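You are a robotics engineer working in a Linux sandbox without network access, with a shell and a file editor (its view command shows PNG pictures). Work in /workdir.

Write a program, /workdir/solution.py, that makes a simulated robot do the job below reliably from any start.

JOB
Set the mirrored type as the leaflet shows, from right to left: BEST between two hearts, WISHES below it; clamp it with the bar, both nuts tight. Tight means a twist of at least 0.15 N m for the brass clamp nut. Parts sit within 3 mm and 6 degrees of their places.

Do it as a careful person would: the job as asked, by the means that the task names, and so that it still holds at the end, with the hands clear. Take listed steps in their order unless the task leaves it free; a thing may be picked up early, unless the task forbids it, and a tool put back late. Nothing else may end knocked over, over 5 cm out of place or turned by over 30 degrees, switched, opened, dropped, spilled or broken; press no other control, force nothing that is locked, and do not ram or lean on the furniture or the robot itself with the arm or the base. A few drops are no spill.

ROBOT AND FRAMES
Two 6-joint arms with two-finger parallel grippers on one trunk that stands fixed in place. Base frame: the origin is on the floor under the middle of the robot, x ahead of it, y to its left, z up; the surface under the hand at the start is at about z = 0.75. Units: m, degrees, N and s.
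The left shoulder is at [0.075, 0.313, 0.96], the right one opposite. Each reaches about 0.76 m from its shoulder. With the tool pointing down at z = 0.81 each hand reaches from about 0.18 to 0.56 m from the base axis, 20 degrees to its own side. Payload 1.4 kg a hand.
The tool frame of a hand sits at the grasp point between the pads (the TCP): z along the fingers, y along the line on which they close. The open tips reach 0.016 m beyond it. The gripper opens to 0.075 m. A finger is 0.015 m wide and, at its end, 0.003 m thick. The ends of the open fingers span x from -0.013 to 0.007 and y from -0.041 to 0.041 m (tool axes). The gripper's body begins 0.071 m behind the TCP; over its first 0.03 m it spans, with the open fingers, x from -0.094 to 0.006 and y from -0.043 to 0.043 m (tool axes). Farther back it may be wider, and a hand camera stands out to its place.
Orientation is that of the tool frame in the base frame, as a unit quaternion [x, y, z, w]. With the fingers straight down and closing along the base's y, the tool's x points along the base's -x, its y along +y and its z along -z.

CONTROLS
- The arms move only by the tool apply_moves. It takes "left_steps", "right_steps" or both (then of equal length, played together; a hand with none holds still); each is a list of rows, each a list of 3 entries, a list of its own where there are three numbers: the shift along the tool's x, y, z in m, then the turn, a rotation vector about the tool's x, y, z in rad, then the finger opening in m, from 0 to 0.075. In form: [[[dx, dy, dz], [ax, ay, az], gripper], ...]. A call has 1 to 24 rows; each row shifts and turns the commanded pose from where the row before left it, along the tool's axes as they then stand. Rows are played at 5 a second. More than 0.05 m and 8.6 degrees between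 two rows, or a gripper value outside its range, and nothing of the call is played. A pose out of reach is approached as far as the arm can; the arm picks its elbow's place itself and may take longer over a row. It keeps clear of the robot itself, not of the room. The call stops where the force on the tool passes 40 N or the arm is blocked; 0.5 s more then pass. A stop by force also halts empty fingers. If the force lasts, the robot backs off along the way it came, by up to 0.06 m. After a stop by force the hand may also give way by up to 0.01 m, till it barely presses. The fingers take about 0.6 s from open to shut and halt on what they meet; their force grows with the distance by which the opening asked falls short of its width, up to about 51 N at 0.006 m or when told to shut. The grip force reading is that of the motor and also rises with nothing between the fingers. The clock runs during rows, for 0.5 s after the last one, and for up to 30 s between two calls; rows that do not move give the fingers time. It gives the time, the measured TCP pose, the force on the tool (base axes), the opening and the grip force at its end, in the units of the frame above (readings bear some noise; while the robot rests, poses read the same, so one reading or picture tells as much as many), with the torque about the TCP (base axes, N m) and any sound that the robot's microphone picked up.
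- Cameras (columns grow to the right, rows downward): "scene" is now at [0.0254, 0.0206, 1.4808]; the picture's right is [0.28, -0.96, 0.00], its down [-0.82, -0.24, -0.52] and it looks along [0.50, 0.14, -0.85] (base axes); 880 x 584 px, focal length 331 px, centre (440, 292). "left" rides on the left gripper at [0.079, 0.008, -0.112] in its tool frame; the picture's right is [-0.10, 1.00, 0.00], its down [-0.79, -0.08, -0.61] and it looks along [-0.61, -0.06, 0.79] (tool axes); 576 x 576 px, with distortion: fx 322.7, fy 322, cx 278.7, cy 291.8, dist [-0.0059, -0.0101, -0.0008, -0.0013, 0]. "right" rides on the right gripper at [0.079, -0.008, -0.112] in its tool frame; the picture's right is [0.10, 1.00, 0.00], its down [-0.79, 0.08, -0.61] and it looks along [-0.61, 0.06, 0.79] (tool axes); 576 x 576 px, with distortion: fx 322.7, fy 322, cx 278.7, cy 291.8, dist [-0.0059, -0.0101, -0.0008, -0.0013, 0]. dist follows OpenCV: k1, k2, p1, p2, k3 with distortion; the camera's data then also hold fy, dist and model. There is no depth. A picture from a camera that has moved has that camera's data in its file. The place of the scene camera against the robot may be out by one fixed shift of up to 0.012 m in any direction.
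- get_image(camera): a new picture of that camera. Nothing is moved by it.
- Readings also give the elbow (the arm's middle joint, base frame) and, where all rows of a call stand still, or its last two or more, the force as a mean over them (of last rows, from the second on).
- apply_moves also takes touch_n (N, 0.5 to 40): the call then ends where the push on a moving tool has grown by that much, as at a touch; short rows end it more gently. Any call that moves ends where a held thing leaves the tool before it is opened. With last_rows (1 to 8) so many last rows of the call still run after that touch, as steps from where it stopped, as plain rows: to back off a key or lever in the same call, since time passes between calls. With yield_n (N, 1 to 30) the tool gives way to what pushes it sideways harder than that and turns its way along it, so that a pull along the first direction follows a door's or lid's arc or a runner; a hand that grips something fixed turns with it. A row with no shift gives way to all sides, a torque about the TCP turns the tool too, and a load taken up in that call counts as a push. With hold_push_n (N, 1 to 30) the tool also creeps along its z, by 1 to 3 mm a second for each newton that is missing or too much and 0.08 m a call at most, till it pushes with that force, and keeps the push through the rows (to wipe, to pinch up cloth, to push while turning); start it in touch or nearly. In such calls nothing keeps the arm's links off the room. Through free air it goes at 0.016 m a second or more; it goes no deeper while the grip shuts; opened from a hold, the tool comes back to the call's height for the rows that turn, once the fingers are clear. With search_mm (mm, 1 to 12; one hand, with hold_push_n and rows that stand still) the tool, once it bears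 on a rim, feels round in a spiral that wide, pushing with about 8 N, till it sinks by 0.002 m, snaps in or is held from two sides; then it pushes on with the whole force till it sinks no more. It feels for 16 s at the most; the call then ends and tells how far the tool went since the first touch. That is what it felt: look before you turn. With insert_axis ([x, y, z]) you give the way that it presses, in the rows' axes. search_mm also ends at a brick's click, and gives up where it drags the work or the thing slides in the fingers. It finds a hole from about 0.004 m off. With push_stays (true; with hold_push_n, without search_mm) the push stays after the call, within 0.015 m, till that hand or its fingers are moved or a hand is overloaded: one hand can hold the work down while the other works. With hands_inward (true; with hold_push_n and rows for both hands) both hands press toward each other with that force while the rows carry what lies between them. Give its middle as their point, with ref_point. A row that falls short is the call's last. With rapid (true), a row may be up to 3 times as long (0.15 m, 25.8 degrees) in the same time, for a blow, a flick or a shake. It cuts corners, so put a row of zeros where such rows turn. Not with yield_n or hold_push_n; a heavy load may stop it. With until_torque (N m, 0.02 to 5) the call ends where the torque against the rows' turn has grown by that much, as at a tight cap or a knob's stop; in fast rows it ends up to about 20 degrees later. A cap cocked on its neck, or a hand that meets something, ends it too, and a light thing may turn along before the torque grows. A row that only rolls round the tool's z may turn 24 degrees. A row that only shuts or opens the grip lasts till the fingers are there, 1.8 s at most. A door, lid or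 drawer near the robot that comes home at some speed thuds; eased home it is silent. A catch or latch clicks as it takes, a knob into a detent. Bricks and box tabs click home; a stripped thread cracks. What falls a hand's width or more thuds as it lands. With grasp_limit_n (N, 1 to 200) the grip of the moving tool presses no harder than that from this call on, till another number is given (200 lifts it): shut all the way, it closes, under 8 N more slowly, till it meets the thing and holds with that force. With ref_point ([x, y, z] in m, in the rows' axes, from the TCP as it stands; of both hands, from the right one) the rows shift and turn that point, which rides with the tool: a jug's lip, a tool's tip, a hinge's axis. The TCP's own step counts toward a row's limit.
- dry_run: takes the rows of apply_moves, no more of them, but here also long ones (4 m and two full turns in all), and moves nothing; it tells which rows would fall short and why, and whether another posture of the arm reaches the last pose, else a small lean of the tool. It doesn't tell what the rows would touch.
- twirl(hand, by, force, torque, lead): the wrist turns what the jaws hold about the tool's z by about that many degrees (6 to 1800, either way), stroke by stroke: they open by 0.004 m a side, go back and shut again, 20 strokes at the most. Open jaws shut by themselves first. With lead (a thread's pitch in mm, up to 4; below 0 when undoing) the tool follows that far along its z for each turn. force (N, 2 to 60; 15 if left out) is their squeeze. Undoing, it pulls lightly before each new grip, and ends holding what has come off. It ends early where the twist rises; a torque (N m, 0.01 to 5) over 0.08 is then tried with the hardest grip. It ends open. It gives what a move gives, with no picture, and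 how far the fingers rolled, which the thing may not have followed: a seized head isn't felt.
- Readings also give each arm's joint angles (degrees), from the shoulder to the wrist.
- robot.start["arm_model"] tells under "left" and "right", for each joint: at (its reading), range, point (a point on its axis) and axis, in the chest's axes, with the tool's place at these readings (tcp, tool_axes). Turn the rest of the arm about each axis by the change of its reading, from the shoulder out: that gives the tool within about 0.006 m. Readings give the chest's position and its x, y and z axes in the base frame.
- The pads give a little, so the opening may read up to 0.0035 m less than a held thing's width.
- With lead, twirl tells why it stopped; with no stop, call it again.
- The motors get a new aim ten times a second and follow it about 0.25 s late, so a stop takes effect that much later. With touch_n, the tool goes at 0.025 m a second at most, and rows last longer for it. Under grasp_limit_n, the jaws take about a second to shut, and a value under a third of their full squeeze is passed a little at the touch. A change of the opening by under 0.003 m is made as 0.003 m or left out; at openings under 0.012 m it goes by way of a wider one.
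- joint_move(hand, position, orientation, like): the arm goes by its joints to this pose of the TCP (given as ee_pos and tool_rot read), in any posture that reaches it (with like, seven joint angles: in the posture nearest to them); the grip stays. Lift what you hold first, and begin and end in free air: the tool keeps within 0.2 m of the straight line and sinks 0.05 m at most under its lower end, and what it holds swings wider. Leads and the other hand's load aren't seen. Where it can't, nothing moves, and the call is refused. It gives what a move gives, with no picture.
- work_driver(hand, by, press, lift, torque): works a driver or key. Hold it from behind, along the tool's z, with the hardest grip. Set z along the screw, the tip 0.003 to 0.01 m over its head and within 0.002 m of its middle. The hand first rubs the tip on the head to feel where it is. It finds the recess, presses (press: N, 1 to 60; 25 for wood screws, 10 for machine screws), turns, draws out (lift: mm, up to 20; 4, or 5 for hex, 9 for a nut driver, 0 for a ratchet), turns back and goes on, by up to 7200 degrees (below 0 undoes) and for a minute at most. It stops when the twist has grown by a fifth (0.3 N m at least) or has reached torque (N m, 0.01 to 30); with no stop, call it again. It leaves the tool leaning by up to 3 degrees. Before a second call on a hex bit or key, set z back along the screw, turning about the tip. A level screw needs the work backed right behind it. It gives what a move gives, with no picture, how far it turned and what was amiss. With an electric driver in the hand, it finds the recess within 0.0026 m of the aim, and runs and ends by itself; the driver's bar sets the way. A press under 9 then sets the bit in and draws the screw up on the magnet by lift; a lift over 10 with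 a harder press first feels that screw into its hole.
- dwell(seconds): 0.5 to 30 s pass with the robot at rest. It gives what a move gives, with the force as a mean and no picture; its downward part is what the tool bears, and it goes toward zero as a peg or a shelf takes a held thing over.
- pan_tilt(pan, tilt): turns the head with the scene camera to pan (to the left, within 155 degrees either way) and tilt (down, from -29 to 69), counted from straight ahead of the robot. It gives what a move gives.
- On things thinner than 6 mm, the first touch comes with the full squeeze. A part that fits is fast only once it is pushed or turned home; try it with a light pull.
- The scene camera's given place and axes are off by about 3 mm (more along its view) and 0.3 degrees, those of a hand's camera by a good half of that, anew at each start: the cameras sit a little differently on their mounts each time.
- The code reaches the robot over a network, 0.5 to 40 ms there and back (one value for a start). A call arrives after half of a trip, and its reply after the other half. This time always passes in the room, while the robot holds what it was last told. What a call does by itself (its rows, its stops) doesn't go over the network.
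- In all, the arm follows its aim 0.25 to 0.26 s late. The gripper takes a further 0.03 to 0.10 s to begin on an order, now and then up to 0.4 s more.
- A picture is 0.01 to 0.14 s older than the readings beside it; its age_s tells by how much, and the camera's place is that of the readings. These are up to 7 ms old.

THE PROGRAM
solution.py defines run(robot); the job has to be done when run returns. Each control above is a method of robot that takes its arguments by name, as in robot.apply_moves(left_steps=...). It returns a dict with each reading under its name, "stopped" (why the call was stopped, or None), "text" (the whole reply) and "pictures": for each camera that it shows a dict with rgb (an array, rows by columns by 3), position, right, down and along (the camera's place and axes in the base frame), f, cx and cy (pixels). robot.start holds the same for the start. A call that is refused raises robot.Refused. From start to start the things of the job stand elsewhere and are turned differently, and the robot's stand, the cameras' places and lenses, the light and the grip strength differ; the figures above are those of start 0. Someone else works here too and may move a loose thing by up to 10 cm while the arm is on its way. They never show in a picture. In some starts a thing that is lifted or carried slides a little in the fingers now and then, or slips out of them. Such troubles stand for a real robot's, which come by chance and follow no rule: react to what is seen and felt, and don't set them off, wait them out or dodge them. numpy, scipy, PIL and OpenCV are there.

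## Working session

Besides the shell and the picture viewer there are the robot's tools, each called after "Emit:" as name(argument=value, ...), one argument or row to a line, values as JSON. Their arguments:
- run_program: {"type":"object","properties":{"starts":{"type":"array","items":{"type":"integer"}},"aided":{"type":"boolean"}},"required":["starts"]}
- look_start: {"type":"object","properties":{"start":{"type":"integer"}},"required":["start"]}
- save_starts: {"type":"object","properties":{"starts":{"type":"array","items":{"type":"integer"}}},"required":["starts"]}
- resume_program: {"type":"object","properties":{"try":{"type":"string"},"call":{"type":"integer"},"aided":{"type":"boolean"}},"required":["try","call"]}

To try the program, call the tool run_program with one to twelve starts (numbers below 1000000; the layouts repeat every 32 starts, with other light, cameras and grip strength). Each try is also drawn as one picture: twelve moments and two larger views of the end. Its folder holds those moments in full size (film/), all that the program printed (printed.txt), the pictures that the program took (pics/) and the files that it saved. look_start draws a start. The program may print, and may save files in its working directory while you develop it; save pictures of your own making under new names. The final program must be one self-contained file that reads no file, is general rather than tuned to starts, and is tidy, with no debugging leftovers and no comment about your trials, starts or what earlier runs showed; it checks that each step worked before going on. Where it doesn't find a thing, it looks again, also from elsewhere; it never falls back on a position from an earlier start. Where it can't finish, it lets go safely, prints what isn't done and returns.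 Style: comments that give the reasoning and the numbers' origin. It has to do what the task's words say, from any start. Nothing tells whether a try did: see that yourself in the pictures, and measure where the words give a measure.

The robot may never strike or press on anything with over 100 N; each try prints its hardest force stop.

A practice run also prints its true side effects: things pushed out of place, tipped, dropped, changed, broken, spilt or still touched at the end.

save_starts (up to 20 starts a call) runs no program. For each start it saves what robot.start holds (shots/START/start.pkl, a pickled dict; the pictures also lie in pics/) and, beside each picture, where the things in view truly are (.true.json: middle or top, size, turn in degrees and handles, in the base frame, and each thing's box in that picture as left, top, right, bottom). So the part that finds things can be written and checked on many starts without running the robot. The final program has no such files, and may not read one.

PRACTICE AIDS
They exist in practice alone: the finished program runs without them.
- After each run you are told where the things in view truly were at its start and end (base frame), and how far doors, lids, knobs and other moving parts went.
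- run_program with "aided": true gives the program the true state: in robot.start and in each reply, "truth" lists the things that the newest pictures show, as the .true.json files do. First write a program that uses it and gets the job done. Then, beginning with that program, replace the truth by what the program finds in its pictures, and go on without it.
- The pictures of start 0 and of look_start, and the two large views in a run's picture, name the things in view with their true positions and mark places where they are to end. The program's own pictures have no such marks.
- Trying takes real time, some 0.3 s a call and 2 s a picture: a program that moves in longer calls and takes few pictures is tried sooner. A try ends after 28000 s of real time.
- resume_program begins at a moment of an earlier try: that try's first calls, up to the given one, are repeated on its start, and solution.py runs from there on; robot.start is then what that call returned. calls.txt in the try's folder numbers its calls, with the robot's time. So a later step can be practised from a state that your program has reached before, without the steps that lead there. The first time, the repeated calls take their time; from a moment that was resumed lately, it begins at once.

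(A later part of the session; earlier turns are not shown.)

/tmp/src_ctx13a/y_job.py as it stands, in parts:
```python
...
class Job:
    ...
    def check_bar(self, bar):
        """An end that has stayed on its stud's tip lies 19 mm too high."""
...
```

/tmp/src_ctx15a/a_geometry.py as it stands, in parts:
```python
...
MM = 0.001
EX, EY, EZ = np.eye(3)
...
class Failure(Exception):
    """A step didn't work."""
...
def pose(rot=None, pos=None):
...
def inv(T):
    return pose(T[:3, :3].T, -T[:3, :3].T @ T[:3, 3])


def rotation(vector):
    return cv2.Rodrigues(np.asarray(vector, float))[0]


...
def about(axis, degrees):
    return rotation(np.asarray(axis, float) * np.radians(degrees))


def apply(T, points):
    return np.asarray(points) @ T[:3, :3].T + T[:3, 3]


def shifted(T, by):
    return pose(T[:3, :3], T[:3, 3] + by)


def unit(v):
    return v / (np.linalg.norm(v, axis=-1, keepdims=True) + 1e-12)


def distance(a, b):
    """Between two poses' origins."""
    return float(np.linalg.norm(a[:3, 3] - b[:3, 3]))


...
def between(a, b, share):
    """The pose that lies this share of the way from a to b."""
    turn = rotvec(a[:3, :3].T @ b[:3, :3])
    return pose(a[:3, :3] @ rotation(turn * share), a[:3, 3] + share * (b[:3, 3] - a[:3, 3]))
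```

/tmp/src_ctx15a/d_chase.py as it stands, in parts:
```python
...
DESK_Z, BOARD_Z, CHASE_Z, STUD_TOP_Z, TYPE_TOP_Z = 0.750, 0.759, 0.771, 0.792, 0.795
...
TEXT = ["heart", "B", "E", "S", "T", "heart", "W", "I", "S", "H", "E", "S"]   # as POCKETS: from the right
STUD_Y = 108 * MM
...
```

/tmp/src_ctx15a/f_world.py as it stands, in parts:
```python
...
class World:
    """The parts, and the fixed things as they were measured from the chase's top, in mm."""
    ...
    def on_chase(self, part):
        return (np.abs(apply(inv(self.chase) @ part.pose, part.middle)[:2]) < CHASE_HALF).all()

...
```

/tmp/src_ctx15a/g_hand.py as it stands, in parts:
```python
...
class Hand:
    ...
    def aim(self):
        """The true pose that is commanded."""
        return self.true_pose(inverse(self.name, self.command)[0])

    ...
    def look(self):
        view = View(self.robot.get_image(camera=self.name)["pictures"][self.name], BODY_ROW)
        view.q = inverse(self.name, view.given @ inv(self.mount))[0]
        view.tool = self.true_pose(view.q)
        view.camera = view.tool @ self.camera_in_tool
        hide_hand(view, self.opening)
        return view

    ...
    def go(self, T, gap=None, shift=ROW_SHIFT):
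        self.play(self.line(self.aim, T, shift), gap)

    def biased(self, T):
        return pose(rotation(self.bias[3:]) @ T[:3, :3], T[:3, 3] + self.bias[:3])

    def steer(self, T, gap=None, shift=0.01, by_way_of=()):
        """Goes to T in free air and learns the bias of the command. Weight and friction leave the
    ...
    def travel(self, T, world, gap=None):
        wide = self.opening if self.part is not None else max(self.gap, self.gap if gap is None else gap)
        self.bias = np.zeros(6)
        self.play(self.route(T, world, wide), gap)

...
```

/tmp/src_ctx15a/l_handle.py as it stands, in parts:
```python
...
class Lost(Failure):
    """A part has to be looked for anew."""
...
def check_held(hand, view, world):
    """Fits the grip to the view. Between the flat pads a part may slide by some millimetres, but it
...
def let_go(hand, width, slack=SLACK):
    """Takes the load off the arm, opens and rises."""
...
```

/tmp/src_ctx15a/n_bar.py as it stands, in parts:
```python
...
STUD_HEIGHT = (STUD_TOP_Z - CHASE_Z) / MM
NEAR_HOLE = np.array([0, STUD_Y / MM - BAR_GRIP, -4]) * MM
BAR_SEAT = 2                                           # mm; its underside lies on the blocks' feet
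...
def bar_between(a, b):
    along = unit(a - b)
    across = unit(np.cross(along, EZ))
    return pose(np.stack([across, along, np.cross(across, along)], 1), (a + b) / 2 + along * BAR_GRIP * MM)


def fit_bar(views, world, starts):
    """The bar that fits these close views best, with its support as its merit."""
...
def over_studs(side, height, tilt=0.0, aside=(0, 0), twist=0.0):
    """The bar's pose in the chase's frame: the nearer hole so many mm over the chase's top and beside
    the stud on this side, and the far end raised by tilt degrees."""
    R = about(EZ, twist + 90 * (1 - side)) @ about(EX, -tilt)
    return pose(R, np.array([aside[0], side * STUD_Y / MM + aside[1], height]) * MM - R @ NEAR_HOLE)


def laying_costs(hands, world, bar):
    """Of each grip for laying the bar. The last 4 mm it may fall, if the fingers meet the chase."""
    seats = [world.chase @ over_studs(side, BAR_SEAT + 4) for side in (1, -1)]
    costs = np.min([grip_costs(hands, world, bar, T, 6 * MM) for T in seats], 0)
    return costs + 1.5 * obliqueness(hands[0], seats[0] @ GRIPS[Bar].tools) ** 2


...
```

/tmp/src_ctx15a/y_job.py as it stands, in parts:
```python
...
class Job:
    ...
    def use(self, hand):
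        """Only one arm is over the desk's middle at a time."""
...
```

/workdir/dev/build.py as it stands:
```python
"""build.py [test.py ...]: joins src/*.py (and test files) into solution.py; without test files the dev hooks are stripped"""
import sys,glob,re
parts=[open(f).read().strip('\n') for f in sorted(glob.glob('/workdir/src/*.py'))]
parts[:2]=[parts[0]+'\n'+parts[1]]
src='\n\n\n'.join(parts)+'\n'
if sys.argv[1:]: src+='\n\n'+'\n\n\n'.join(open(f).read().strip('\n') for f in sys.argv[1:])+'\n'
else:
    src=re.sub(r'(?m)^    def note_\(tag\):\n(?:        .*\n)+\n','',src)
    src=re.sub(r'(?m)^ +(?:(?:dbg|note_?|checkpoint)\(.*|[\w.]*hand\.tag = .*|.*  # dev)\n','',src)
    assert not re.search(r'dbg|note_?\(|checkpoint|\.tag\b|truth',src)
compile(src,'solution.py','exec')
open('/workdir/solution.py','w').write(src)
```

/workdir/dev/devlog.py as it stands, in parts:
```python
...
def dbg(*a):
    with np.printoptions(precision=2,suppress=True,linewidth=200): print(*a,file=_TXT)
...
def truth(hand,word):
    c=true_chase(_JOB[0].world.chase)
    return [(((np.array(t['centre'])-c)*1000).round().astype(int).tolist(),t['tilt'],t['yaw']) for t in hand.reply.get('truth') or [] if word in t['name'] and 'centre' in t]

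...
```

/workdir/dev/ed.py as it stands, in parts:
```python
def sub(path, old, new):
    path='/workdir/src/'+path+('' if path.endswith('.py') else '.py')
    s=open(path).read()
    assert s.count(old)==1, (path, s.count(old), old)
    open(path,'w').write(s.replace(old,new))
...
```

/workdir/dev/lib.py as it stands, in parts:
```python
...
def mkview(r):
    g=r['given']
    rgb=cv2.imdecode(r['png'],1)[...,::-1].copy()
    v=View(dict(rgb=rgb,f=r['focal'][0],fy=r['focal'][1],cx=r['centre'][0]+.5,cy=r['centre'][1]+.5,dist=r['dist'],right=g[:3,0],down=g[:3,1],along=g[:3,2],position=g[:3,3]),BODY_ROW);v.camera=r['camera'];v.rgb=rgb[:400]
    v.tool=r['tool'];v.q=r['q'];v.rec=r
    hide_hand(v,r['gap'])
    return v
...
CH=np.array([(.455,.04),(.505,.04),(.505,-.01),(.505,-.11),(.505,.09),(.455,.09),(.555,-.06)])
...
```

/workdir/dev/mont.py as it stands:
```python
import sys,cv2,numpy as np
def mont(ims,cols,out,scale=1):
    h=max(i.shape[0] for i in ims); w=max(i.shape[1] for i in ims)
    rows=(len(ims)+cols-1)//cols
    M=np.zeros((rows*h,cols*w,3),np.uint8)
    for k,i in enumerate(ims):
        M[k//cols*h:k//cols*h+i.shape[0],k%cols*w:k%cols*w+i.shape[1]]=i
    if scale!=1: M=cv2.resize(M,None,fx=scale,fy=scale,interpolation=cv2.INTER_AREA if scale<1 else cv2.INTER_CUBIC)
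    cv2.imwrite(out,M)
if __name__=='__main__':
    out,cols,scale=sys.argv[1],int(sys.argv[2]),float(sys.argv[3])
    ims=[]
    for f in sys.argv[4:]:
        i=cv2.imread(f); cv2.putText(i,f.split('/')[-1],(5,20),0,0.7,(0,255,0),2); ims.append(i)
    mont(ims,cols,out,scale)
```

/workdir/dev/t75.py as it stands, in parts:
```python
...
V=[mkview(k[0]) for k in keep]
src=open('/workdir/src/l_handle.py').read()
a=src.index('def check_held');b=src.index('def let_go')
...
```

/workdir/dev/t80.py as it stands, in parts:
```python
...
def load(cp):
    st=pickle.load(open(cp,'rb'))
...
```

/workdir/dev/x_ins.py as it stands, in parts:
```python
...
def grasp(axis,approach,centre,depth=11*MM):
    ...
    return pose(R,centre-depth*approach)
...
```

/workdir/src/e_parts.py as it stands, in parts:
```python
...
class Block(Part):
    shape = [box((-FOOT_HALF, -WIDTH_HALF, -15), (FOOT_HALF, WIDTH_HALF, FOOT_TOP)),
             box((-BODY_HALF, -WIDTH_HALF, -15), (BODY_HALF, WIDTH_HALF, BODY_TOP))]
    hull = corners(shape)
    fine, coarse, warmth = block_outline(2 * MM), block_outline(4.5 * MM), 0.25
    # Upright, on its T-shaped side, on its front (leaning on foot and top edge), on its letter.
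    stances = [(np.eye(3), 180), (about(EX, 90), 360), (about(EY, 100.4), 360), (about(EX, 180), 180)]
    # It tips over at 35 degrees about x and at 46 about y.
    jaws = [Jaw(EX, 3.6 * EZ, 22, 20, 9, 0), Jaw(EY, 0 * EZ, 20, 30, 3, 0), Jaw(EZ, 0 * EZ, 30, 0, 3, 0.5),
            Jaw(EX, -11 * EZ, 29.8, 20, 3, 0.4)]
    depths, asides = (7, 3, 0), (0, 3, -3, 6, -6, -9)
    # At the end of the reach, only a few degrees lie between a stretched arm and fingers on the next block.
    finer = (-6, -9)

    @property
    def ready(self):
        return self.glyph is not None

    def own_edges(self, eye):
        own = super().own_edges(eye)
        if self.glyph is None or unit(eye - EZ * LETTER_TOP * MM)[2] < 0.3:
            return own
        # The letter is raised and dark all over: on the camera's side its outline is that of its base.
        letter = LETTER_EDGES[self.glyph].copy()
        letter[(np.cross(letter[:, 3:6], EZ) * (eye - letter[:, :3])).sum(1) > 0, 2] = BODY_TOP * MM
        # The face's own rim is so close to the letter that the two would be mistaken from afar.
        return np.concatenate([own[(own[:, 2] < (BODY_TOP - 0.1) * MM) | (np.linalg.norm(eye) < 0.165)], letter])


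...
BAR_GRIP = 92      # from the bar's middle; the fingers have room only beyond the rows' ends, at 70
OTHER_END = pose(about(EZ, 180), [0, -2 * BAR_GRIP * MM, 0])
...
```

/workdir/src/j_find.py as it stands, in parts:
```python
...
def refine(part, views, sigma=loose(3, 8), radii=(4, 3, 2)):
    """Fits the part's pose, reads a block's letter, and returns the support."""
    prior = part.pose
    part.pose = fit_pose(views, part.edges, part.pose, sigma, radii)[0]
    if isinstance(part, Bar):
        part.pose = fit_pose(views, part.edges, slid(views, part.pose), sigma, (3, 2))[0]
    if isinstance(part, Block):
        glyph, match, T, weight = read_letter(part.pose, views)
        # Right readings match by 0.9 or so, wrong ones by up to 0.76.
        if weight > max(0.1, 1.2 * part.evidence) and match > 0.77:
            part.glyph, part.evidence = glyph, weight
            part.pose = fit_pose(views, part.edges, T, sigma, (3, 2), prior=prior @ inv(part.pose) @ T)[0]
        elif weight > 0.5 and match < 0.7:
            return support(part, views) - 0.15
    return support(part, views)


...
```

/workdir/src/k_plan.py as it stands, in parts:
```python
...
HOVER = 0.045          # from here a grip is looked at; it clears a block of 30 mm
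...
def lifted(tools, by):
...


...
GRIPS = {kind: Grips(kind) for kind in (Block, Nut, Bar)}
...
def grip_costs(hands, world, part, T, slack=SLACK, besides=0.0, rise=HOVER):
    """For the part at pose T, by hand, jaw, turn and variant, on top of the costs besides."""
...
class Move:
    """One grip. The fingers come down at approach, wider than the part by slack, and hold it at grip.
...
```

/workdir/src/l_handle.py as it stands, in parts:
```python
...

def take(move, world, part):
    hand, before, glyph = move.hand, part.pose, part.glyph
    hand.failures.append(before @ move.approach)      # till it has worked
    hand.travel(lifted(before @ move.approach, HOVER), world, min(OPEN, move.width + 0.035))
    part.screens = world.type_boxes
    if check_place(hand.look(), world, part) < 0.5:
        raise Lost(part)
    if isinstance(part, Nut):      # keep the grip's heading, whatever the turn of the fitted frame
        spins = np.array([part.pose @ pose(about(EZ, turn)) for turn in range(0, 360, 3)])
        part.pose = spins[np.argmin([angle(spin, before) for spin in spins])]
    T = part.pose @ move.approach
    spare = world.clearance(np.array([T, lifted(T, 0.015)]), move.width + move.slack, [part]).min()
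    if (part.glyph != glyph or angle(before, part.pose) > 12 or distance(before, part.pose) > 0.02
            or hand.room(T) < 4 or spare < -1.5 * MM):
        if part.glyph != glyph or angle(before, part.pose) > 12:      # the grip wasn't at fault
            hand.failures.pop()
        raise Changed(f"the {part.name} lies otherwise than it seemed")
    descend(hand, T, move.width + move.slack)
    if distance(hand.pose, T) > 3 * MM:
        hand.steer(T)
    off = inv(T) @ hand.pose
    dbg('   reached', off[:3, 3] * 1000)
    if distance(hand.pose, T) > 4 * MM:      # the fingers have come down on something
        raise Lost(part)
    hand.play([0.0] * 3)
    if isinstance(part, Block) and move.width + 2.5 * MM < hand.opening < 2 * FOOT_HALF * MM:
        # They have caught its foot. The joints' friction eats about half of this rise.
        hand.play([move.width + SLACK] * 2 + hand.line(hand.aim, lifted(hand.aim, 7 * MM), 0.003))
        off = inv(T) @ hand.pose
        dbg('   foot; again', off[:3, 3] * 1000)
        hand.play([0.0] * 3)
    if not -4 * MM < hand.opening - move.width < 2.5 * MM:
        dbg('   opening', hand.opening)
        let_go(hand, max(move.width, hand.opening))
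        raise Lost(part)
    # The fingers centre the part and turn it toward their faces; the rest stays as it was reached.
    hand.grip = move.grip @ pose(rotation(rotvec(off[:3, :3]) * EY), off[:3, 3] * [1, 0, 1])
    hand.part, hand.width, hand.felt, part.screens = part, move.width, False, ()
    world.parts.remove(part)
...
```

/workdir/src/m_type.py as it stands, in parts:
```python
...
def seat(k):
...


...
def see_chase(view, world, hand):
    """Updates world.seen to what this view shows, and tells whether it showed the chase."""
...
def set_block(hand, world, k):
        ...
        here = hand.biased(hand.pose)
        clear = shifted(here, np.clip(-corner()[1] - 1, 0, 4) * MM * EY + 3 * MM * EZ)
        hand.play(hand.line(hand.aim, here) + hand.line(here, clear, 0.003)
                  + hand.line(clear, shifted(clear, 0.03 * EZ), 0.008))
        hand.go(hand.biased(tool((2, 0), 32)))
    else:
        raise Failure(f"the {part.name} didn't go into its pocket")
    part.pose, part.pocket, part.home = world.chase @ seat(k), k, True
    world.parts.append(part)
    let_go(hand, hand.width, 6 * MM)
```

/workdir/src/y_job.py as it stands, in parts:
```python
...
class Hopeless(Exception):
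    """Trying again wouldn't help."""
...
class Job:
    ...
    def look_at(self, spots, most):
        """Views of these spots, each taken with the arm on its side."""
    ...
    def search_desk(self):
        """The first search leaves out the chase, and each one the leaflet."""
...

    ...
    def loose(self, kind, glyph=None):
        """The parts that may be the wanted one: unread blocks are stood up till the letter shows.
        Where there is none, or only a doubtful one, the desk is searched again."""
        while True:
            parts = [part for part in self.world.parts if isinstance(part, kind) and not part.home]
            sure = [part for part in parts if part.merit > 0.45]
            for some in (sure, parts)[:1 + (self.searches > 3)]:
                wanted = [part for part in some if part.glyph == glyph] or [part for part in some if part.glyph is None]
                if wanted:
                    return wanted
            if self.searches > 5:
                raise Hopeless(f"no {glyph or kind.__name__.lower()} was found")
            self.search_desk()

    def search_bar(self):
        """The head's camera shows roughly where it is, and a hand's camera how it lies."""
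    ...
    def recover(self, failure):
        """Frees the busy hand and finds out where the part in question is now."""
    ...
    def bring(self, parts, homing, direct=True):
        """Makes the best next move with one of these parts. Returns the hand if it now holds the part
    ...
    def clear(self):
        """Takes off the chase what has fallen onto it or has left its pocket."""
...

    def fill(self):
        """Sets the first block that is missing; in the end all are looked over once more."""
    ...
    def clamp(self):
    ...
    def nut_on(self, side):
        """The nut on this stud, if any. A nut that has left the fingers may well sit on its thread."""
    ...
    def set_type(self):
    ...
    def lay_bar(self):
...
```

```bash
cd /workdir && cat src/o_nuts.py; grep -n "bar check\|   level\|   press" runs/041_start111/dev.txt | head -20; grep -n "bar check" runs/041_start101/dev.txt runs/036_start83/dev.txt | head -20
```

```text
# ---------------------------------------------------------------- the nuts
# A hand that points straight down hardly reaches the studs, so it may lean, and it turns the nut in
# strokes round the stud's axis rather than round its own. Heights are those of a nut's middle.

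NUT_START = STUD_HEIGHT + 5      # mm; it lies on the stud's tip
NUT_CAUGHT = 20.8                # the tip has centred it, and it lies on the thread's first turn
NUT_SEAT = BAR_SEAT + 8 + 5      # it lies on the bar
PITCH = 1.0                      # mm a turn
NUT_WIDTH = 24 * MM
TIGHT = 0.28                     # N m as read; 0.15 are asked for, and friction adds 0.05 to 0.1
JAW_STEP = 15                    # degrees between a nut's jaws


def on_stud(side, height, yaw=0.0, aside=(0, 0)):
    """A nut's pose in the chase's frame; aside is in mm and turns with it."""
    return pose(about(EZ, yaw), [0, side * STUD_Y, height * MM]) @ pose(pos=np.array([*aside, 0]) * MM)


def strokes(costs):
    """From costs by hand and heading, those of clockwise strokes by length (1 to 10 steps), hand and first heading."""
    worst = np.maximum.accumulate([np.roll(costs, step, 1) for step in range(11)])[1:]
    return worst + (3.0 / np.arange(1, 11)).reshape(-1, *[1] * costs.ndim)


def arc(start, end):
    """The turns of a stroke's rows, the first being that of its beginning."""
    return np.linspace(start, end, int(abs(end - start) / 7.6) + 2)


def starting_costs(hands, world, nut, side):
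    """Of each grip for putting the nut on the stud and giving it a first stroke."""
    T = world.chase @ on_stud(side, NUT_CAUGHT)
    costs = grip_costs(hands, world, nut, T) + 1.5 * obliqueness(hands[0], T @ GRIPS[Nut].tools) ** 2
    return strokes(costs).min((0, 2), keepdims=True)[0] + 0 * GRIPS[Nut].widths[:, None, None]


def start_nut(hand, world, side):
    """Puts the nut over the stud and gives it a first stroke."""
    nut = hand.part
    hand.grip = pose(about(EZ, -heading(hand.grip[:3, 0]))) @ hand.grip      # the nut's x now points to the camera
    tools = np.array([world.chase @ on_stud(side, NUT_CAUGHT, yaw) @ hand.grip for yaw in range(0, 360, JAW_STEP)])
    costs = strokes((strain(hand, tools) + crowding(world, tools, hand.width + SLACK, nut))[None])[:, 0]
    if not np.isfinite(costs.min()):
        raise Failure("there is no room to put the nut on")
    steps, first = np.unravel_index(costs.argmin(), costs.shape)
    first, length = first * JAW_STEP, (steps + 1) * JAW_STEP
    dbg('   first stroke', first, length, costs.min())

    def tool(height, turn, aside=(0, 0)):
        return world.seen @ on_stud(side, height, first - turn, aside) @ hand.grip

    def pressing(push, *where):
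        return hand.bearing(tool(*where), apply(world.seen, [0, side * STUD_Y, STUD_HEIGHT * MM]), -push * EZ)

    def place(T):
        return (inv(world.seen @ on_stud(side, 0, first)) @ T @ inv(hand.grip))[:3, 3] / MM

    def note_(tag):
        rel = inv(world.seen) @ hand.pose @ inv(hand.grip)
        dbg('   ' + tag, (rel[:3, 3] - [0, side * STUD_Y, 0]) * 1000, rel[:3, 2], '%.1f' % heading(rel[:3, 0]), hand.opening, hand.reply[hand.name + '_ft_torque'], truth(hand, 'nut'), hand.reply.get('sound'))

    hand.travel(tool(NUT_START + 25, 0), world)
    missed = []
    for _ in range(14):
        aside = next_aim(missed)
        for height in (16, 9):
            hand.steer(tool(NUT_START + height, 0, aside))
        view = hand.look()
        check_held(hand, view, world)
        see_chase(view, world, hand)
        hand.steer(tool(NUT_START + 3, 0, aside))
        note_('hover')
        hand.play([pressing(push, NUT_START + height, 0, aside)
                   for height, push in ((1, 0), (-1, 0), (-2, 1), (-3, 2), (-3, 2.5))])
        note_('land')
        landing = hand.pose
        try:
            hand.play([pressing(2.5, NUT_START - 3, turn, aside) for turn in arc(0, length)[1:]])
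            note_('forth')
            # A nut that has taken the thread doesn't follow a light pull. The joints' friction eats 5 to 11 mm
            # of that, so it is longer where the nut seems to have stayed on the tip.
            turned, pull = hand.pose, 13 * MM if place(hand.pose)[2] < NUT_CAUGHT + 1.4 else 20 * MM
            hand.go(hand.biased(shifted(turned, pull * EZ)), shift=0.005)
        except Failure:
            let_go(hand, hand.width)      # it may be on its thread by now, and must not be pulled at
            raise
        note_('pull')
        if hand.pose[2, 3] < turned[2, 3] + 0.27 * pull:
            break
        hand.play(hand.line(hand.aim, hand.biased(tool(NUT_START + 20, length)), 0.01)
                  + [hand.joints(hand.biased(tool(NUT_START + 25, turn)))[0] for turn in arc(length, 0)[1:]])
        if place(turned)[2] < NUT_CAUGHT - 2:
            hand.grip = nut.weigh(-8) @ hand.grip
            raise Failure("the nut slides over the thread, so it is upside down")
        if place(turned)[2] > NUT_CAUGHT + 1.4:
            feel_range(hand, place(landing)[2] - NUT_START)
        missed.append(place(landing)[:2])
        dbg('   aim', aside, missed[-1])
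    else:
        raise Failure("the nut didn't go onto its stud")
    early = place(landing)[2] < (NUT_START + NUT_CAUGHT) / 2      # else it caught somewhere along the stroke
    nut.side, nut.height, nut.home = side, NUT_CAUGHT - PITCH * length / (360 if early else 720), True
    nut.pose = world.chase @ on_stud(side, nut.height)
    world.parts.append(nut)
    let_go(hand, hand.width)


def see_nut(views, world, side):
    """The nut that these views show on the stud, if any. It is home if it sits square on the thread."""
    for view in views:
        trace(view)
    nuts = [Nut(world.seen @ on_stud(side, height)) for height in (NUT_SEAT, NUT_SEAT + 3, NUT_CAUGHT, NUT_START)]
    for nut in nuts:
        nut.screens = world.type_boxes
        nut.merit = refine(nut, views, loose(2, 3)) * (warmth(nut, views) > Nut.warmth)
    nut = max(nuts, key=lambda nut: nut.merit)
    # The height shows up to 1.5 mm too great, which would have the nut run into its seat unawares.
    nut.side, nut.height = side, (inv(world.seen) @ nut.pose)[2, 3] / MM - 1.5
    nut.home = nut.height < NUT_CAUGHT + 1.5 and nut.pose[2, 2] > np.cos(np.radians(10))
    dbg('   see nut', ['%.2f' % n.merit for n in nuts], '%.1f' % nut.height, nut.pose[2, :3], nut.home)
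    return nut if nut.merit > 0.5 else None


def choose_strokes(hands, world, nut):
    """The hand, its grip at a stroke's beginning, and the stroke's length in degrees."""
    costs = strokes(grip_costs(hands, world, nut, world.chase @ on_stud(nut.side, NUT_CAUGHT)))
    if not np.isfinite(costs.min()):
        raise Failure("there is no room to turn the nut")
    steps, h, j, k, v = np.unravel_index(costs.argmin(), costs.shape)
    return hands[h], GRIPS[Nut].tools[j, k, v], (steps + 1) * JAW_STEP


def turn_nut(hand, world, nut, grip, length, down_to):
    """Turns the nut till it is tight or, by the count of its turns, down to that height."""
    gap = NUT_WIDTH + SLACK + 2 * MM
    # Fingers that reach below the bar's top shut on the bar. Their lowest corner keeps 2.8 mm over it,
    # and a little more while the nut is high.
    lowest = BAR_SEAT + 8 + 2.8 - apply(grip, finger_points(0, 1, [TIP / MM]))[:, 2].min() / MM

    def tool(turn, lift=0.0):
        return world.seen @ on_stud(nut.side, max(lowest + nut.rise, nut.height - 2.5) + lift, -turn) @ grip

    def take_hold():
        for _ in range(5):
            above = hand.steer(tool(0))
            if above < -1.2 * MM:
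                hand.steer(tool(0, 2), gap, by_way_of=[tool(0, 9)])
            elif above < 1.8 * MM:
                break
        hand.play([0.0])
        note_('shut %d %.1f' % (_, above * 1000))

    def check_hold():
        """The pads give by 1.1 to 2 mm on the nut, and by less than 0.5 mm with a finger on the bar."""
        given = NUT_WIDTH - hand.opening
        if not 0.5 * MM < given < 4 * MM:
            nut.rise += 1.0 if given < 4 * MM else 0.0
            let_go(hand, NUT_WIDTH)
            raise Lost(nut) if given > NUT_WIDTH / 2 else Failure("the fingers didn't close on the nut")

    def note_(tag):
        rel = inv(world.seen) @ hand.pose @ inv(grip)
        dbg('   ' + tag, '%.1f' % -heading(rel[:3, 0]), rel[:3, 3] * 1000 - [0, nut.side * 108, 0], 'dq6 %.2f' % np.degrees(hand.q - inverse(hand.name, hand.command)[0])[5], 'M', hand.reply[hand.name + '_ft_torque'][2], hand.reply[hand.name + '_gripper_force'], hand.opening, [t for t in truth(hand, 'clamp') if abs(t[0][1] - 108 * nut.side) < 9 or abs(t[0][1]) < 9] if tag[0] != 's' else '', hand.reply.get('sound'))

    hand.travel(tool(0, 36), world, gap)
    hand.steer(tool(0, 22))
    see_chase(hand.look(), world, hand)
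    for lift in (12, 2):
        hand.steer(tool(0, lift))
    for stroke in itertools.count():
        end, turn, loaded = min(length, (nut.height - down_to) / PITCH * 360), 0.0, 0
        # The seat is soft: the twist builds up over half a turn. There it is read every few degrees, and the
        # grip is taken anew before the fingers, which slip at 0.3 to 0.5 N m, have rolled off the rim.
        free = nut.height - PITCH * end / 360 > NUT_SEAT + 0.3
        take_hold()
        check_hold()
        while turn < end and loaded < 4 and nut.twist < TIGHT:
            turns = arc(turn, end if free else min(end, turn + (12 if max(nut.twists[-3:], default=0) > 0.17 else 30)))
            hand.play([hand.joints(hand.biased(tool(ahead)))[0] for ahead in turns[1:]])
            check_hold()
            turn = turns[-1]
            nut.twists += (hand.reply[hand.name + "_ft_torque"][2],)
            loaded += nut.twists[-1] > 0.17
            note_('stroke %d %.2f' % (stroke, nut.height - PITCH * turn / 360))
        nut.height -= PITCH * turn / 360
        if nut.twist >= TIGHT or nut.height < down_to + 0.05 or stroke > 30:
            break
        # The joints' friction eats 5 mm of the way up, and as much of the way down.
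        hand.steer(tool(0, 2), gap, by_way_of=[tool(back, 9) for back in arc(turn, 0)])
        if stroke % 5 == 4:
            see_chase(hand.look(), world, hand)
    hand.play([gap] + hand.line(hand.aim, lifted(hand.aim, HOVER), 0.015))
    note_('end')
4:   bar check 0.83 [  97.83  106.6    -3.75   97.64 -109.4    -3.13] [([96, 0, 0], 0, -90.0)]
33:   press  [ 0.5  0.3 -7.4] rot [-0.  -0.2  0.1] ('err', [-1.5, -0.3, 1.8], ([-1, 0, 0], 0, -90.0))
57:   press  [-0.3  0.4 -5.5] rot [-0.1  0.1  0.4] ('err', [0.2, -0.5, 0.0], ([0, 0, 0], 0, -90.0))
81:   press  [ 0.1  0.8 -6.2] rot [-0.4  0.3 -0. ] ('err', [-0.2, 0.1, 0.7], ([0, 1, 0], 0, -90.0))
99:   press  [ 0.1 -0.2 -6.4] rot [ 0.1 -0.2  0.1] ('err', [-0.1, 0.2, 0.9], ([0, 0, 0], 0, -90.0))
117:   press  [-1.6 -1.  -8.1] rot [-0.1  0.4 -0.2] ('err', [0.5, 2.1, 2.7], ([-1, 1, 0], 0, -91.0))
147:   press  [-1.4  0.8 -6.5] rot [ 0.3  0.3 -0.1] ('err', [0.3, 0.3, 1.1], ([-1, 1, 0], 0, -90.0))
171:   press  [ 1.2  0.7 -6.5] rot [0.  0.  0.1] ('err', [-2.2, 0.3, 1.0], ([-1, 1, 0], 0, -90.0))
189:   press  [ 0.1  0.8 -6.8] rot [ 0.1 -0.1 -0.3] ('err', [-1.0, 0.3, 1.3], ([-1, 1, 0], 1, 90.0))
207:   press  [-1.9  0.1 -6.8] rot [-0.1  0.6  0.2] ('err', [0.7, 0.8, 1.5], ([-1, 1, 0], 1, -90.0))
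231:   press  [ 1.  -0.2 -6.3] rot [-0.  -0.4  0.1] ('err', [-1.9, 1.1, 0.7], ([-1, 1, 0], 1, -90.0))
257:   press  [-2.1  0.7 -7.2] rot [-0.4  0.4 -0.3] ('err', [1.0, 0.3, 1.7], ([-1, 1, 0], 1, -90.0))
281:   press  [ 1.3 -0.6 -6.7] rot [-0.7  0.5 -0.6] ('err', [-2.3, 1.5, 1.2], ([-1, 1, 0], 1, -90.0))
305:   level [-1.02  3.39  5.63] [-0.91  3.16 15.63] [-2.65 -0.39 -0.02] 0.0187 [([-2, 0, 21], 8, -90.0)]
306:   press [-0.83  2.86  4.81] [-0.44  2.78 10.37] [-1.48 -0.39 -0.1 ] 0.0187 [([-2, 0, 21], 9, -90.0)]
307:   bar check 0.60 [  -1.78 -105.71    3.41   -1.7   109.35   23.61] [([-1, 0, 20], 12, -90.0)]
330:   level [-12.06   5.82  -6.97] [-11.91   5.84 -10.19] [0.85 1.31 0.05] 0.0187 [([-12, 4, 10], 6, -89.0)]
331:   press [-14.69   8.98 -12.17] [-13.08   9.22 -22.21] [2.66 2.1  0.48] 0.0187 [([-14, 6, 2], 5, -89.0)]
332:   bar check 0.35 [ -15.45 -106.39    8.15  -19.17  109.11   22.46] [([-14, 5, -8], 0, -89.0)]
334:   bar check 0.73 [ -15.92  112.89  -11.82  -11.98 -103.07  -11.62] [([-14, 5, -8], 0, -89.0)]
runs/041_start101/dev.txt:4:   bar check 0.86 [  97.62  107.23   -3.82   97.18 -108.77   -3.64] [([96, 0, 0], 0, -90.0)]
runs/041_start101/dev.txt:300:   bar check 0.77 [  -0.06  107.38    1.26   -1.42 -106.96   27.99] [([-1, 2, 20], 12, -90.0)]
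runs/041_start101/dev.txt:310:   bar check 0.80 [-131.74  109.85  -21.03 -108.18 -104.86  -20.98] [([-120, 2, -17], 180, -83.0)]
runs/041_start101/dev.txt:410:   bar check 0.77 [   0.7   107.8    -0.1     0.33 -108.2     0.71] [([-1, 1, 6], 180, -90.0)]
runs/036_start83/dev.txt:263:   bar check 0.45 [   5.35  106.65   -1.58    8.92 -108.87   12.37] [([-1, 1, 23], 22, -89.0)]
```

```bash
cd /workdir && cp -r src /tmp/src_ctx16a
cat > /tmp/e1.py <<'EOF'
import sys; sys.path.insert(0,'dev')
from ed import *
# --- letters
sub('j_find', '''        # Right readings match by 0.9 or so, wrong ones by up to 0.76.
        if weight > max(0.1, 1.2 * part.evidence) and match > 0.77:
            part.glyph, part.evidence = glyph, weight
''', '''        # A face that looks sideways lies in the shade, where its rim may pass for a stroke.
        evidence = weight * (1.0 if part.upright else 0.0 if part.doubted else 0.3)
        # Right readings match by 0.9 or so, wrong ones by up to 0.76.
        if weight > 0.1 and evidence > 1.2 * part.evidence and match > 0.77:
            part.glyph, part.evidence = glyph, evidence
''')
sub('e_parts', '''    finer = (-6, -9)

    @property
    def ready(self):
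        return self.glyph is not None
''', '''    finer = (-6, -9)
    doubted = False      # whether its letter is to be read only once it stands upright

    @property
    def upright(self):
        return self.pose[2, 2] > 0.9

    @property
    def ready(self):
        return self.glyph is not None
''')
sub('y_job', '''            if self.searches > 5:
                raise Hopeless(f"no {glyph or kind.__name__.lower()} was found")
            self.search_desk()
''', '''            if kind is Block and self.doubt_letter():
                continue
            if self.searches > 5:
                raise Hopeless(f"no {glyph or kind.__name__.lower()} was found")
            self.search_desk()

    def doubt_letter(self):
        """If a letter has been read more often than it is needed, forgets the least sure of these readings."""
        read = [part for part in self.world.parts if isinstance(part, Block) and part.glyph is not None]
        counts = collections.Counter(block.glyph for block in read)
        surplus = [block for block in read
                   if counts[block.glyph] > max(1, TEXT.count(block.glyph)) and not block.home and not block.doubted]
        if surplus:
            block = min(surplus, key=lambda block: (block.upright, block.evidence))
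            dbg('   doubt', block.name, block.evidence)
            block.glyph, block.evidence, block.doubted = None, 0.0, True
        return bool(surplus)
''')
# --- take
sub('l_handle', 'def take(move, world, part):\n', 'def grasp(move, world, part):\n')
sub('l_handle', '''    hand.failures.pop()
    hand.go(lifted(hand.aim, HOVER), shift=0.02)
    check_held(hand, hand.look(), world)
''', '''    hand.failures.pop()


def take(move, world, part):
    grasp(move, world, part)
    hand, start = move.hand, move.hand.aim
    if world.on_chase(part):      # what is wedged there would lift the loose chase out of its brackets
        hand.go(lifted(start, 0.022), shift=0.01)
        dbg('   lift lag', (hand.aim[2, 3] - hand.pose[2, 3]) * 1000)
        if hand.aim[2, 3] - hand.pose[2, 3] > 14 * MM:      # with a free part it hangs 6 mm low at most
            hand.go(start, shift=0.01)
            leave(hand, world, part.pose, hand.width + move.slack)
            raise Lost(part, "is stuck")
    hand.go(lifted(start, HOVER), shift=0.02)
    check_held(hand, hand.look(), world)
''')
EOF
grep -n "let_go" src/*.py; grep -n "^TEXT" src/*.py; sed -n 1,45p src/i_survey.py
```

```text
src/l_handle.py:79:        let_go(hand, max(move.width, hand.opening))
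src/l_handle.py:131:def let_go(hand, width, slack=SLACK):
src/l_handle.py:171:    let_go(hand, move.width)
src/m_type.py:217:    let_go(hand, hand.width, 6 * MM)
src/n_bar.py:132:    let_go(hand, hand.width, 6 * MM)
src/o_nuts.py:85:            let_go(hand, hand.width)      # it may be on its thread by now, and must not be pulled at
src/o_nuts.py:105:    let_go(hand, hand.width)
src/o_nuts.py:158:            let_go(hand, NUT_WIDTH)
src/d_chase.py:10:TEXT = ["heart", "B", "E", "S", "T", "heart", "W", "I", "S", "H", "E", "S"]   # as POCKETS: from the right
# ---------------------------------------------------------------- looking over the desk

def desk_grid(chase, xs, ys, step=0.03):
    """Points at a block's half height over this stretch of the chase's frame."""
    return apply(chase, [[x, y, 0.0] for x in np.arange(xs[0], xs[1] + 1e-6, step)
                         for y in np.arange(ys[0], ys[1] + 1e-6, step)])


def look_over(hand, world, spots, times=3, most=12):
    """Takes pictures till each spot has shown so many times, each time from another side."""
    targets = spots[np.unique(np.floor(spots[:, :2] / 0.06), axis=0, return_index=True)[1]]
    turns = [tool_down(*t) for t in itertools.product(range(-150, 151, 30), (-15, 0, 15, 30), (-20, 0, 20))]
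    options = np.array([hand.viewpoint(np.zeros(3), R, away, 17) for R in turns for away in (0.22, 0.27)])
    options = np.concatenate([options + pose(np.zeros((3, 3)), target) * [[1], [1], [1], [0]] for target in targets])
    options = options[hand.room(options) > 8]
    options = options[np.random.default_rng(len(world.parts)).permutation(len(options))[:1200]]
    options = options[world.clearance(options, hand.gap, limit=0.04) > 0.025]
    if not len(options):
        return []
    cameras = options @ hand.camera_in_tool
    sights = spots - cameras[:, None, :3, 3]
    ranges = np.linalg.norm(sights, axis=2)
    free = cv2.erode(hand.blank.free, np.ones((41, 41), np.uint8), borderValue=0)
    px = np.clip(np.rint(hand.blank.pixels(sights @ cameras[:, :3, :3])).astype(int), 0, np.array(free.shape[::-1]) - 1)
    sights /= ranges[..., None]
    # Beyond 0.35 m a letter's stroke is under 4 pixels wide; in a flat view things hide each other.
    worth = free[px[..., 1], px[..., 0]] * (ranges < 0.35) * (sights[..., 2] < -0.6) * np.minimum(1, 0.28 / ranges)
    need, chosen = np.full(len(spots), float(times)), []
    while len(chosen) < most:
        gain = worth @ np.where(need > 0.3, need, 0) ** 1.5
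        best = gain.argmax()
        if gain[best] < 0.5 + 0.04 * len(spots):
            break
        chosen.append(options[best])
        need -= worth[best]
        worth = worth * np.where(worth[best] > 0, np.minimum(1, np.linalg.norm(sights - sights[best], axis=2) / 0.35), 1)
    views = []
    while chosen:
        nearest = np.abs(hand.joints(np.array(chosen))[0] - hand.q).max(1).argmin()
        hand.travel(chosen.pop(nearest), world)
        views.append(hand.look())
    return views
```

```bash
cd /workdir && python3 - <<'EOF'
s=open('/tmp/e1.py').read()
s=s.replace("""            leave(hand, world, part.pose, hand.width + move.slack)
""","""            world.parts.append(part)
            let_go(hand, hand.width, move.slack)
""")
s+='''
# --- pinned bar
sub('e_parts', """    swivel, middle, ready = 1.0, -BAR_GRIP * MM * EY, True
""", """    swivel, middle, ready = 1.0, -BAR_GRIP * MM * EY, True
    pinned = 0      # the side of the stud on which it sits with its farther end, while the nearer one is still up
""")
sub('j_find', """    T, within = part.pose.copy(), 8
""", """    T, within = part.pose.copy(), 0 if isinstance(part, Bar) and part.pinned else 8
""")
sub('n_bar', """    hand.travel(tool(STUD_HEIGHT + 22, 8), world)
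    missed = []
""", """    hand.travel(tool(STUD_HEIGHT + 22, 8), world)
    bar.pose, missed = world.chase @ over_studs(side, BAR_SEAT), []
""")
sub('n_bar', """            # The hand stays where the stud has drawn it""", """            world.parts.append(bar)      # after a stop it is let go there, as it may be wedged on the stud
            # The hand stays where the stud has drawn it""")
sub('n_bar', """                break
        hand.go(hand.biased(tool(STUD_HEIGHT + 22, 8)), shift=0.01)
    else:
        raise Failure("the bar didn't go over its stud")
    bar.pose = world.chase @ over_studs(side, BAR_SEAT)
    world.parts.append(bar)
    let_go(hand, hand.width, 6 * MM)
""", """                break
            world.parts.remove(bar)
        hand.go(hand.biased(tool(STUD_HEIGHT + 22, 8)), shift=0.01)
    else:
        raise Failure("the bar didn't go over its stud")
    let_go(hand, hand.width, 6 * MM)


def settling_move(hands, world, bar):
    \\"\\"\\"The grip on the raised end of a pinned bar. The fingers undo its roll, which may be 10 degrees, and
    reach 3 mm lower than usual, as pictures give that end's height only roughly.\\"\\"\\"
    T = shifted(bar_between(*apply(bar.pose, [[0, 0, 0], OTHER_END[:3, 3]])), -3 * MM * EZ)
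    lowered = world.chase @ over_studs(-bar.pinned, BAR_SEAT + 4)
    costs = grip_costs(hands, world, bar, T) + grip_costs(hands, world, bar, lowered, 6 * MM)
    h, j, k, v = np.unravel_index(costs.argmin(), costs.shape)
    approach, grip = (inv(bar.pose) @ T @ tools[j, k, v] for tools in (GRIPS[Bar].tools, GRIPS[Bar].held))
    return Move(costs.min(), hands[h], approach, grip, GRIPS[Bar].widths[j])


def settle_bar(move, world, bar):
    \\"\\"\\"Lowers the raised end of a bar that has caught on a block's corner or on the other stud's tip. Swung
    round its stud by that end, it is aimed far better. Blocks tip if the bar rubs on them, so it is
    raised before each step aside.\\"\\"\\"
    hand = move.hand
    grasp(move, world, bar)
    world.parts.append(bar)      # it stays on its stud, whatever happens
    see_chase(hand.look(), world, hand)
    start, held = hand.pose, (hand.pose @ inv(hand.grip))[:3, 3]
    pivot = apply(world.seen, [0, bar.pinned * STUD_Y, (BAR_SEAT + 6) * MM])
    top = apply(inv(world.seen), held)[2] / MM

    def tool(height, aside):
        aim = apply(world.seen, np.array([aside, -bar.pinned * BAR_GRIP, height]) * MM)
        R = rotation(np.cross(unit(held - pivot), unit(aim - pivot)))
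        return pose(R, pivot - R @ pivot) @ start

    def note_(tag):
        dbg('   ' + tag, apply(inv(world.seen), (hand.pose @ inv(hand.grip))[:3, 3]) * 1000, hand.opening, truth(hand, 'bar'))

    def goes_down(aside):
        hand.go(hand.biased(tool(top + 9, aside)), shift=0.003)      # the joints' friction eats 4 mm of this
        note_('raised %.1f' % aside)
        hand.steer(tool(top + 3, aside))
        note_('aimed')
        for height in (*np.arange(top - 8, 15, -8), 12):      # there the fingertips are 5 mm over the chase
            hand.go(hand.biased(tool(height, aside)), shift=0.002)
            note_('down %.0f' % height)
            if hand.pose[2, 3] > tool(height, aside)[2, 3] + 4.5 * MM:
                return False
        return True

    note_('grasped')
    for aside in (0, 1.5, -1.5, 3, -3):
        if goes_down(aside):
            break
    let_go(hand, hand.width, 6 * MM)
""")
between('y_job', "    def enter_bar(self, bar):", "    def recover(self, failure):", \'\'\'    def check_bar(self):
        """Looks how the bar has come to lie on the studs. On a stud's tip it is tilted by 5 degrees, and on
        a block's corner by 7 to 11."""
        self.world.parts.remove(self.world.bar)
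        views = self.look_at(apply(self.world.chase, [[0, y * STUD_Y, 0] for y in (-1, -0.8, 0.8, 1)]), 2)
        starts = [over_studs(1, BAR_SEAT)] + [over_studs(side, BAR_SEAT, tilt) @ pose(about(EY, roll)) for side in (1, -1)
                                              for tilt, roll in ((5, 0), (8, 9), (8, -9), (11, 0))]
        if not self.enter_bar(fit_bar(views, self.world, self.world.chase @ starts)):
            self.search_bar()

    def enter_bar(self, bar):
        """Takes a bar that has been fitted into the world, if the views bear it out. It is home with both holes
        on the studs; an end that has stayed on a stud's tip lies 19 mm too high."""
        holes = apply(inv(self.world.chase) @ bar.pose, [NEAR_HOLE, apply(OTHER_END, NEAR_HOLE)]) / MM
        dbg('   bar check %.2f' % bar.merit, holes.ravel(), truth(self.busy, 'bar'))
        beside, low = np.abs(np.abs(holes[:, :2]) - [0, STUD_Y / MM]).max(1), holes[:, 2].argmin()
        if holes[:, 2].max() < BAR_SEAT + 8 and beside.max() < 5:
            bar.home, bar.pose = True, self.world.chase @ over_studs(1, BAR_SEAT)
        elif holes[low, 2] < STUD_HEIGHT - 3 and beside[low] < 5 and beside.max() < 12:
            bar.pinned, bar.pose = np.sign(holes[low, 1]), bar.pose if low else bar.pose @ OTHER_END
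        if bar.merit > (0.4 if bar.home or bar.pinned else 0.5):      # between the rows, half of it is hidden
            self.world.parts.append(bar)
        return self.world.bar is bar

\'\'\')
between('y_job', "    def clear(self):", "    def fill(self):", \'\'\'    def clear(self):
        """Takes off the chase what has fallen onto it or has left its pocket, and first the bar if that is in
        the way. A bar that sits aslant on one stud would jam if it were lifted, so it is first laid right."""
        bar = self.world.bar
        if bar is not None and bar.pinned and self.settlings < 4:
            self.settlings += 1
            move = settling_move(self.hands, self.world, bar)
            dbg('## settle', move.hand.name, '%.2f' % move.cost, (bar.pose @ move.approach)[:3, 2], 't=%d' % max(h.reply['clock'] for h in self.hands))
            if np.isfinite(move.cost):
                self.use(move.hand)
                move.hand.tag = 'settle'
                settle_bar(move, self.world, bar)
                self.check_bar()
            return False
        if bar is not None and len(self.world.type) < len(TEXT):
            bar.home = False
        for part in sorted(self.world.parts, key=lambda part: part is not bar):
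            if not part.home and self.world.on_chase(part):
                self.bring([part], anywhere, direct=False)
                return False
        return True

\'\'\')
between('y_job', "    def clamp(self):", "    def nut_on(self, side):", \'\'\'    def clamp(self):
        bar = self.world.bar
        if bar is None:
            self.search_bar()
        elif len(self.world.type) < len(TEXT) or (self.world.on_chase(bar) and not bar.home):
            self.set_type()      # it is looked over and made good
        elif bar.home:
            return True
        else:
            hand = self.bring([bar], lambda part: laying_costs(self.hands, self.world, part))
            if hand is not None:
                hand.tag = 'bar'
                lay_bar(hand, self.world)
                self.check_bar()
        return False

\'\'\')
sub('y_job', """        self.failures = 0
""", """        self.settlings = 0                    # of the bar
        self.failures = 0
""")
sub('y_job', """            bar = self.world.bar
            costs = homing(bar)
""", """            bar = self.world.bar
            costs, bar.pinned = homing(bar), 0
""")
'''
open('/tmp/e1.py','w').write(s)
EOF
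python3 /tmp/e1.py && python3 dev/build.py && python3 dev/lint.py; git diff --stat 2>/dev/null | tail -1; diff -r /tmp/src_ctx16a src | wc -l
```

```text
undefined set()
unused {'run', '_'} set()
long [] 2738
185
```

```bash
cd /workdir/dev && cat > t129.py <<'EOF'
# post-lay bar check on recorded views, new starts
from lib import *
import lib
lib.dbg=lambda *a:None
def world_of(r,C):
    W=World(C);W.seen=r['seen']
    for kind,T,g in r['parts']:
        p=globals()[kind](T);p.glyph=g
        if kind=='Block':
            k=np.argmin([distance(T,C@seat(k)) for k in range(12)])
            if distance(T,C@seat(k))<1e-4: p.home=True;p.pocket=k
        W.parts.append(p)
    return W
if __name__=='__main__':
  for d in sorted(sum([glob.glob('/workdir/runs/%s/views.pkl'%a) for a in sys.argv[1:]],[])):
    run=d.split('/')[-2];C=pickle.load(open(f'/workdir/runs/{run}/C.pkl','rb'))['C']
    c0=np.append(CH[np.argmin(np.linalg.norm(CH-C[:2,3],axis=1))],CHASE_Z)
    groups=[];last=None;cur=None;n=0
    with open(d,'rb') as f:
        while n<400:
            try: r=pickle.load(f);n+=1
            except Exception: break
            if r['tag']=='survey' and last=='bar': cur=[r];groups.append(cur)
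            elif r['tag']=='survey' and cur is not None and len(cur)<4 and len(r['parts'])==len(cur[0]['parts']) and r['clock']-cur[-1]['clock']<14: cur.append(r)
            else: cur=None
            last=r['tag']
    for g in groups[:3]:
        W=world_of(g[0],C)
        if W.bar is not None: continue
        t=time.time()
        starts=[over_studs(1,BAR_SEAT)]+[over_studs(side,BAR_SEAT,tilt)@pose(about(EY,roll)) for side in (1,-1) for tilt,roll in ((5,0),(8,9),(8,-9),(11,0))]
        bar=fit_bar([mkview(r) for r in g],W,C@starts)
        holes=apply(inv(C)@bar.pose,[NEAR_HOLE,apply(OTHER_END,NEAR_HOLE)])/MM
        tr=[(((np.array(t['centre'])-c0)*1000).round().tolist(),t['tilt']) for r in g for t in r['truth'] or [] if 'bar' in t['name'] and 'centre' in t]
        print(run,len(g),'%.2f'%bar.merit,holes.ravel().round(1),'roll %.0f'%np.degrees(np.arcsin(bar.pose[2,0])),tr[:1],'%.1fs'%(time.time()-t),flush=True)
EOF
timeout 570 python3 t129.py '041_*' '036_*' '035_*'
```

```text
036_start65 4 0.81 [  -2.2  108.2    3.7   -0.9 -107.7    1.2] roll 2 [([-1.0, 0.0, 6.0], 0)] 0.8s
036_start66 4 0.73 [  -0.7  108.1    2.1   -1.3 -107.9    2.1] roll 1 [([-1.0, 0.0, 6.0], 0)] 0.8s
036_start67 4 0.80 [   0.1  107.1    1.2   -0.4 -108.9    3.5] roll 2 [([-1.0, 1.0, 6.0], 0)] 0.9s
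036_start68 4 0.78 [  -2.1  108.4    3.2    0.  -107.6    5.6] roll 2 [([-2.0, 0.0, 6.0], 0)] 0.8s
036_start73 4 0.79 [  -0.2  108.3    0.5   -2.2 -107.6    4.1] roll -1 [([-1.0, 1.0, 6.0], 0)] 0.9s
036_start74 4 0.76 [  -0.6  108.8    1.9   -0.8 -107.2    2. ] roll 2 [([-1.0, 1.0, 6.0], 0)] 0.8s
036_start82 4 0.77 [  -0.4  109.6    3.7   -1.1 -106.4    3.3] roll 4 [([-1.0, 1.0, 6.0], 0)] 0.8s
036_start83 4 0.53 [   5.9 -106.     7.2    4.   109.5   21.4] roll -1 [([-1.0, 1.0, 23.0], 22)] 0.9s
036_start86 4 0.74 [  -2.7  108.7    3.7   -0.2 -107.3    2.2] roll 1 [([-1.0, 0.0, 6.0], 0)] 0.8s
036_start88 4 0.76 [  -1.2  107.5    1.6   -2.5 -108.5    2.1] roll 0 [([-2.0, 0.0, 6.0], 0)] 0.8s
041_start101 4 0.77 [  -0.1  107.4    1.3   -1.4 -107.    28. ] roll -6 [([-1.0, 2.0, 20.0], 12)] 0.9s
041_start101 4 0.77 [   0.7  107.8   -0.1    0.3 -108.2    0.7] roll -1 [([-1.0, 1.0, 6.0], 180)] 0.9s
041_start103 4 0.69 [  -1.6  108.9    1.    -1.1 -107.1    0.9] roll 2 [([-2.0, 1.0, 6.0], 0)] 0.8s
041_start107 4 0.70 [  -0.1  109.2    3.1   -2.1 -106.8    2. ] roll 3 [([-1.0, 1.0, 6.0], 0)] 0.9s
041_start108 4 0.77 [  -0.3  107.1    2.2   -0.3 -108.9    3.2] roll 4 [([-1.0, 0.0, 6.0], 0)] 0.9s
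041_start109 4 0.78 [  -0.9  108.1    3.1   -0.9 -107.9    3.7] roll 1 [([-1.0, 0.0, 6.0], 0)] 0.8s
041_start110 4 0.79 [   0.9  109.6    0.9    0.8 -106.4    1.2] roll 2 [([-1.0, 1.0, 6.0], 0)] 0.9s
041_start111 4 0.76 [  -2.6 -105.7    3.3   -3.6  108.5   30.8] roll 11 [([-1.0, 0.0, 20.0], 12)] 0.8s
041_start111 4 0.35 [ -15.4 -106.4    8.2  -19.2  109.1   22.5] roll -3 [([-14.0, 5.0, -8.0], 0)] 0.9s
041_start96 4 0.76 [   0.6  108.3    0.3   -1.6 -107.6    5. ] roll 3 [([-1.0, 1.0, 6.0], 0)] 1.3s
```

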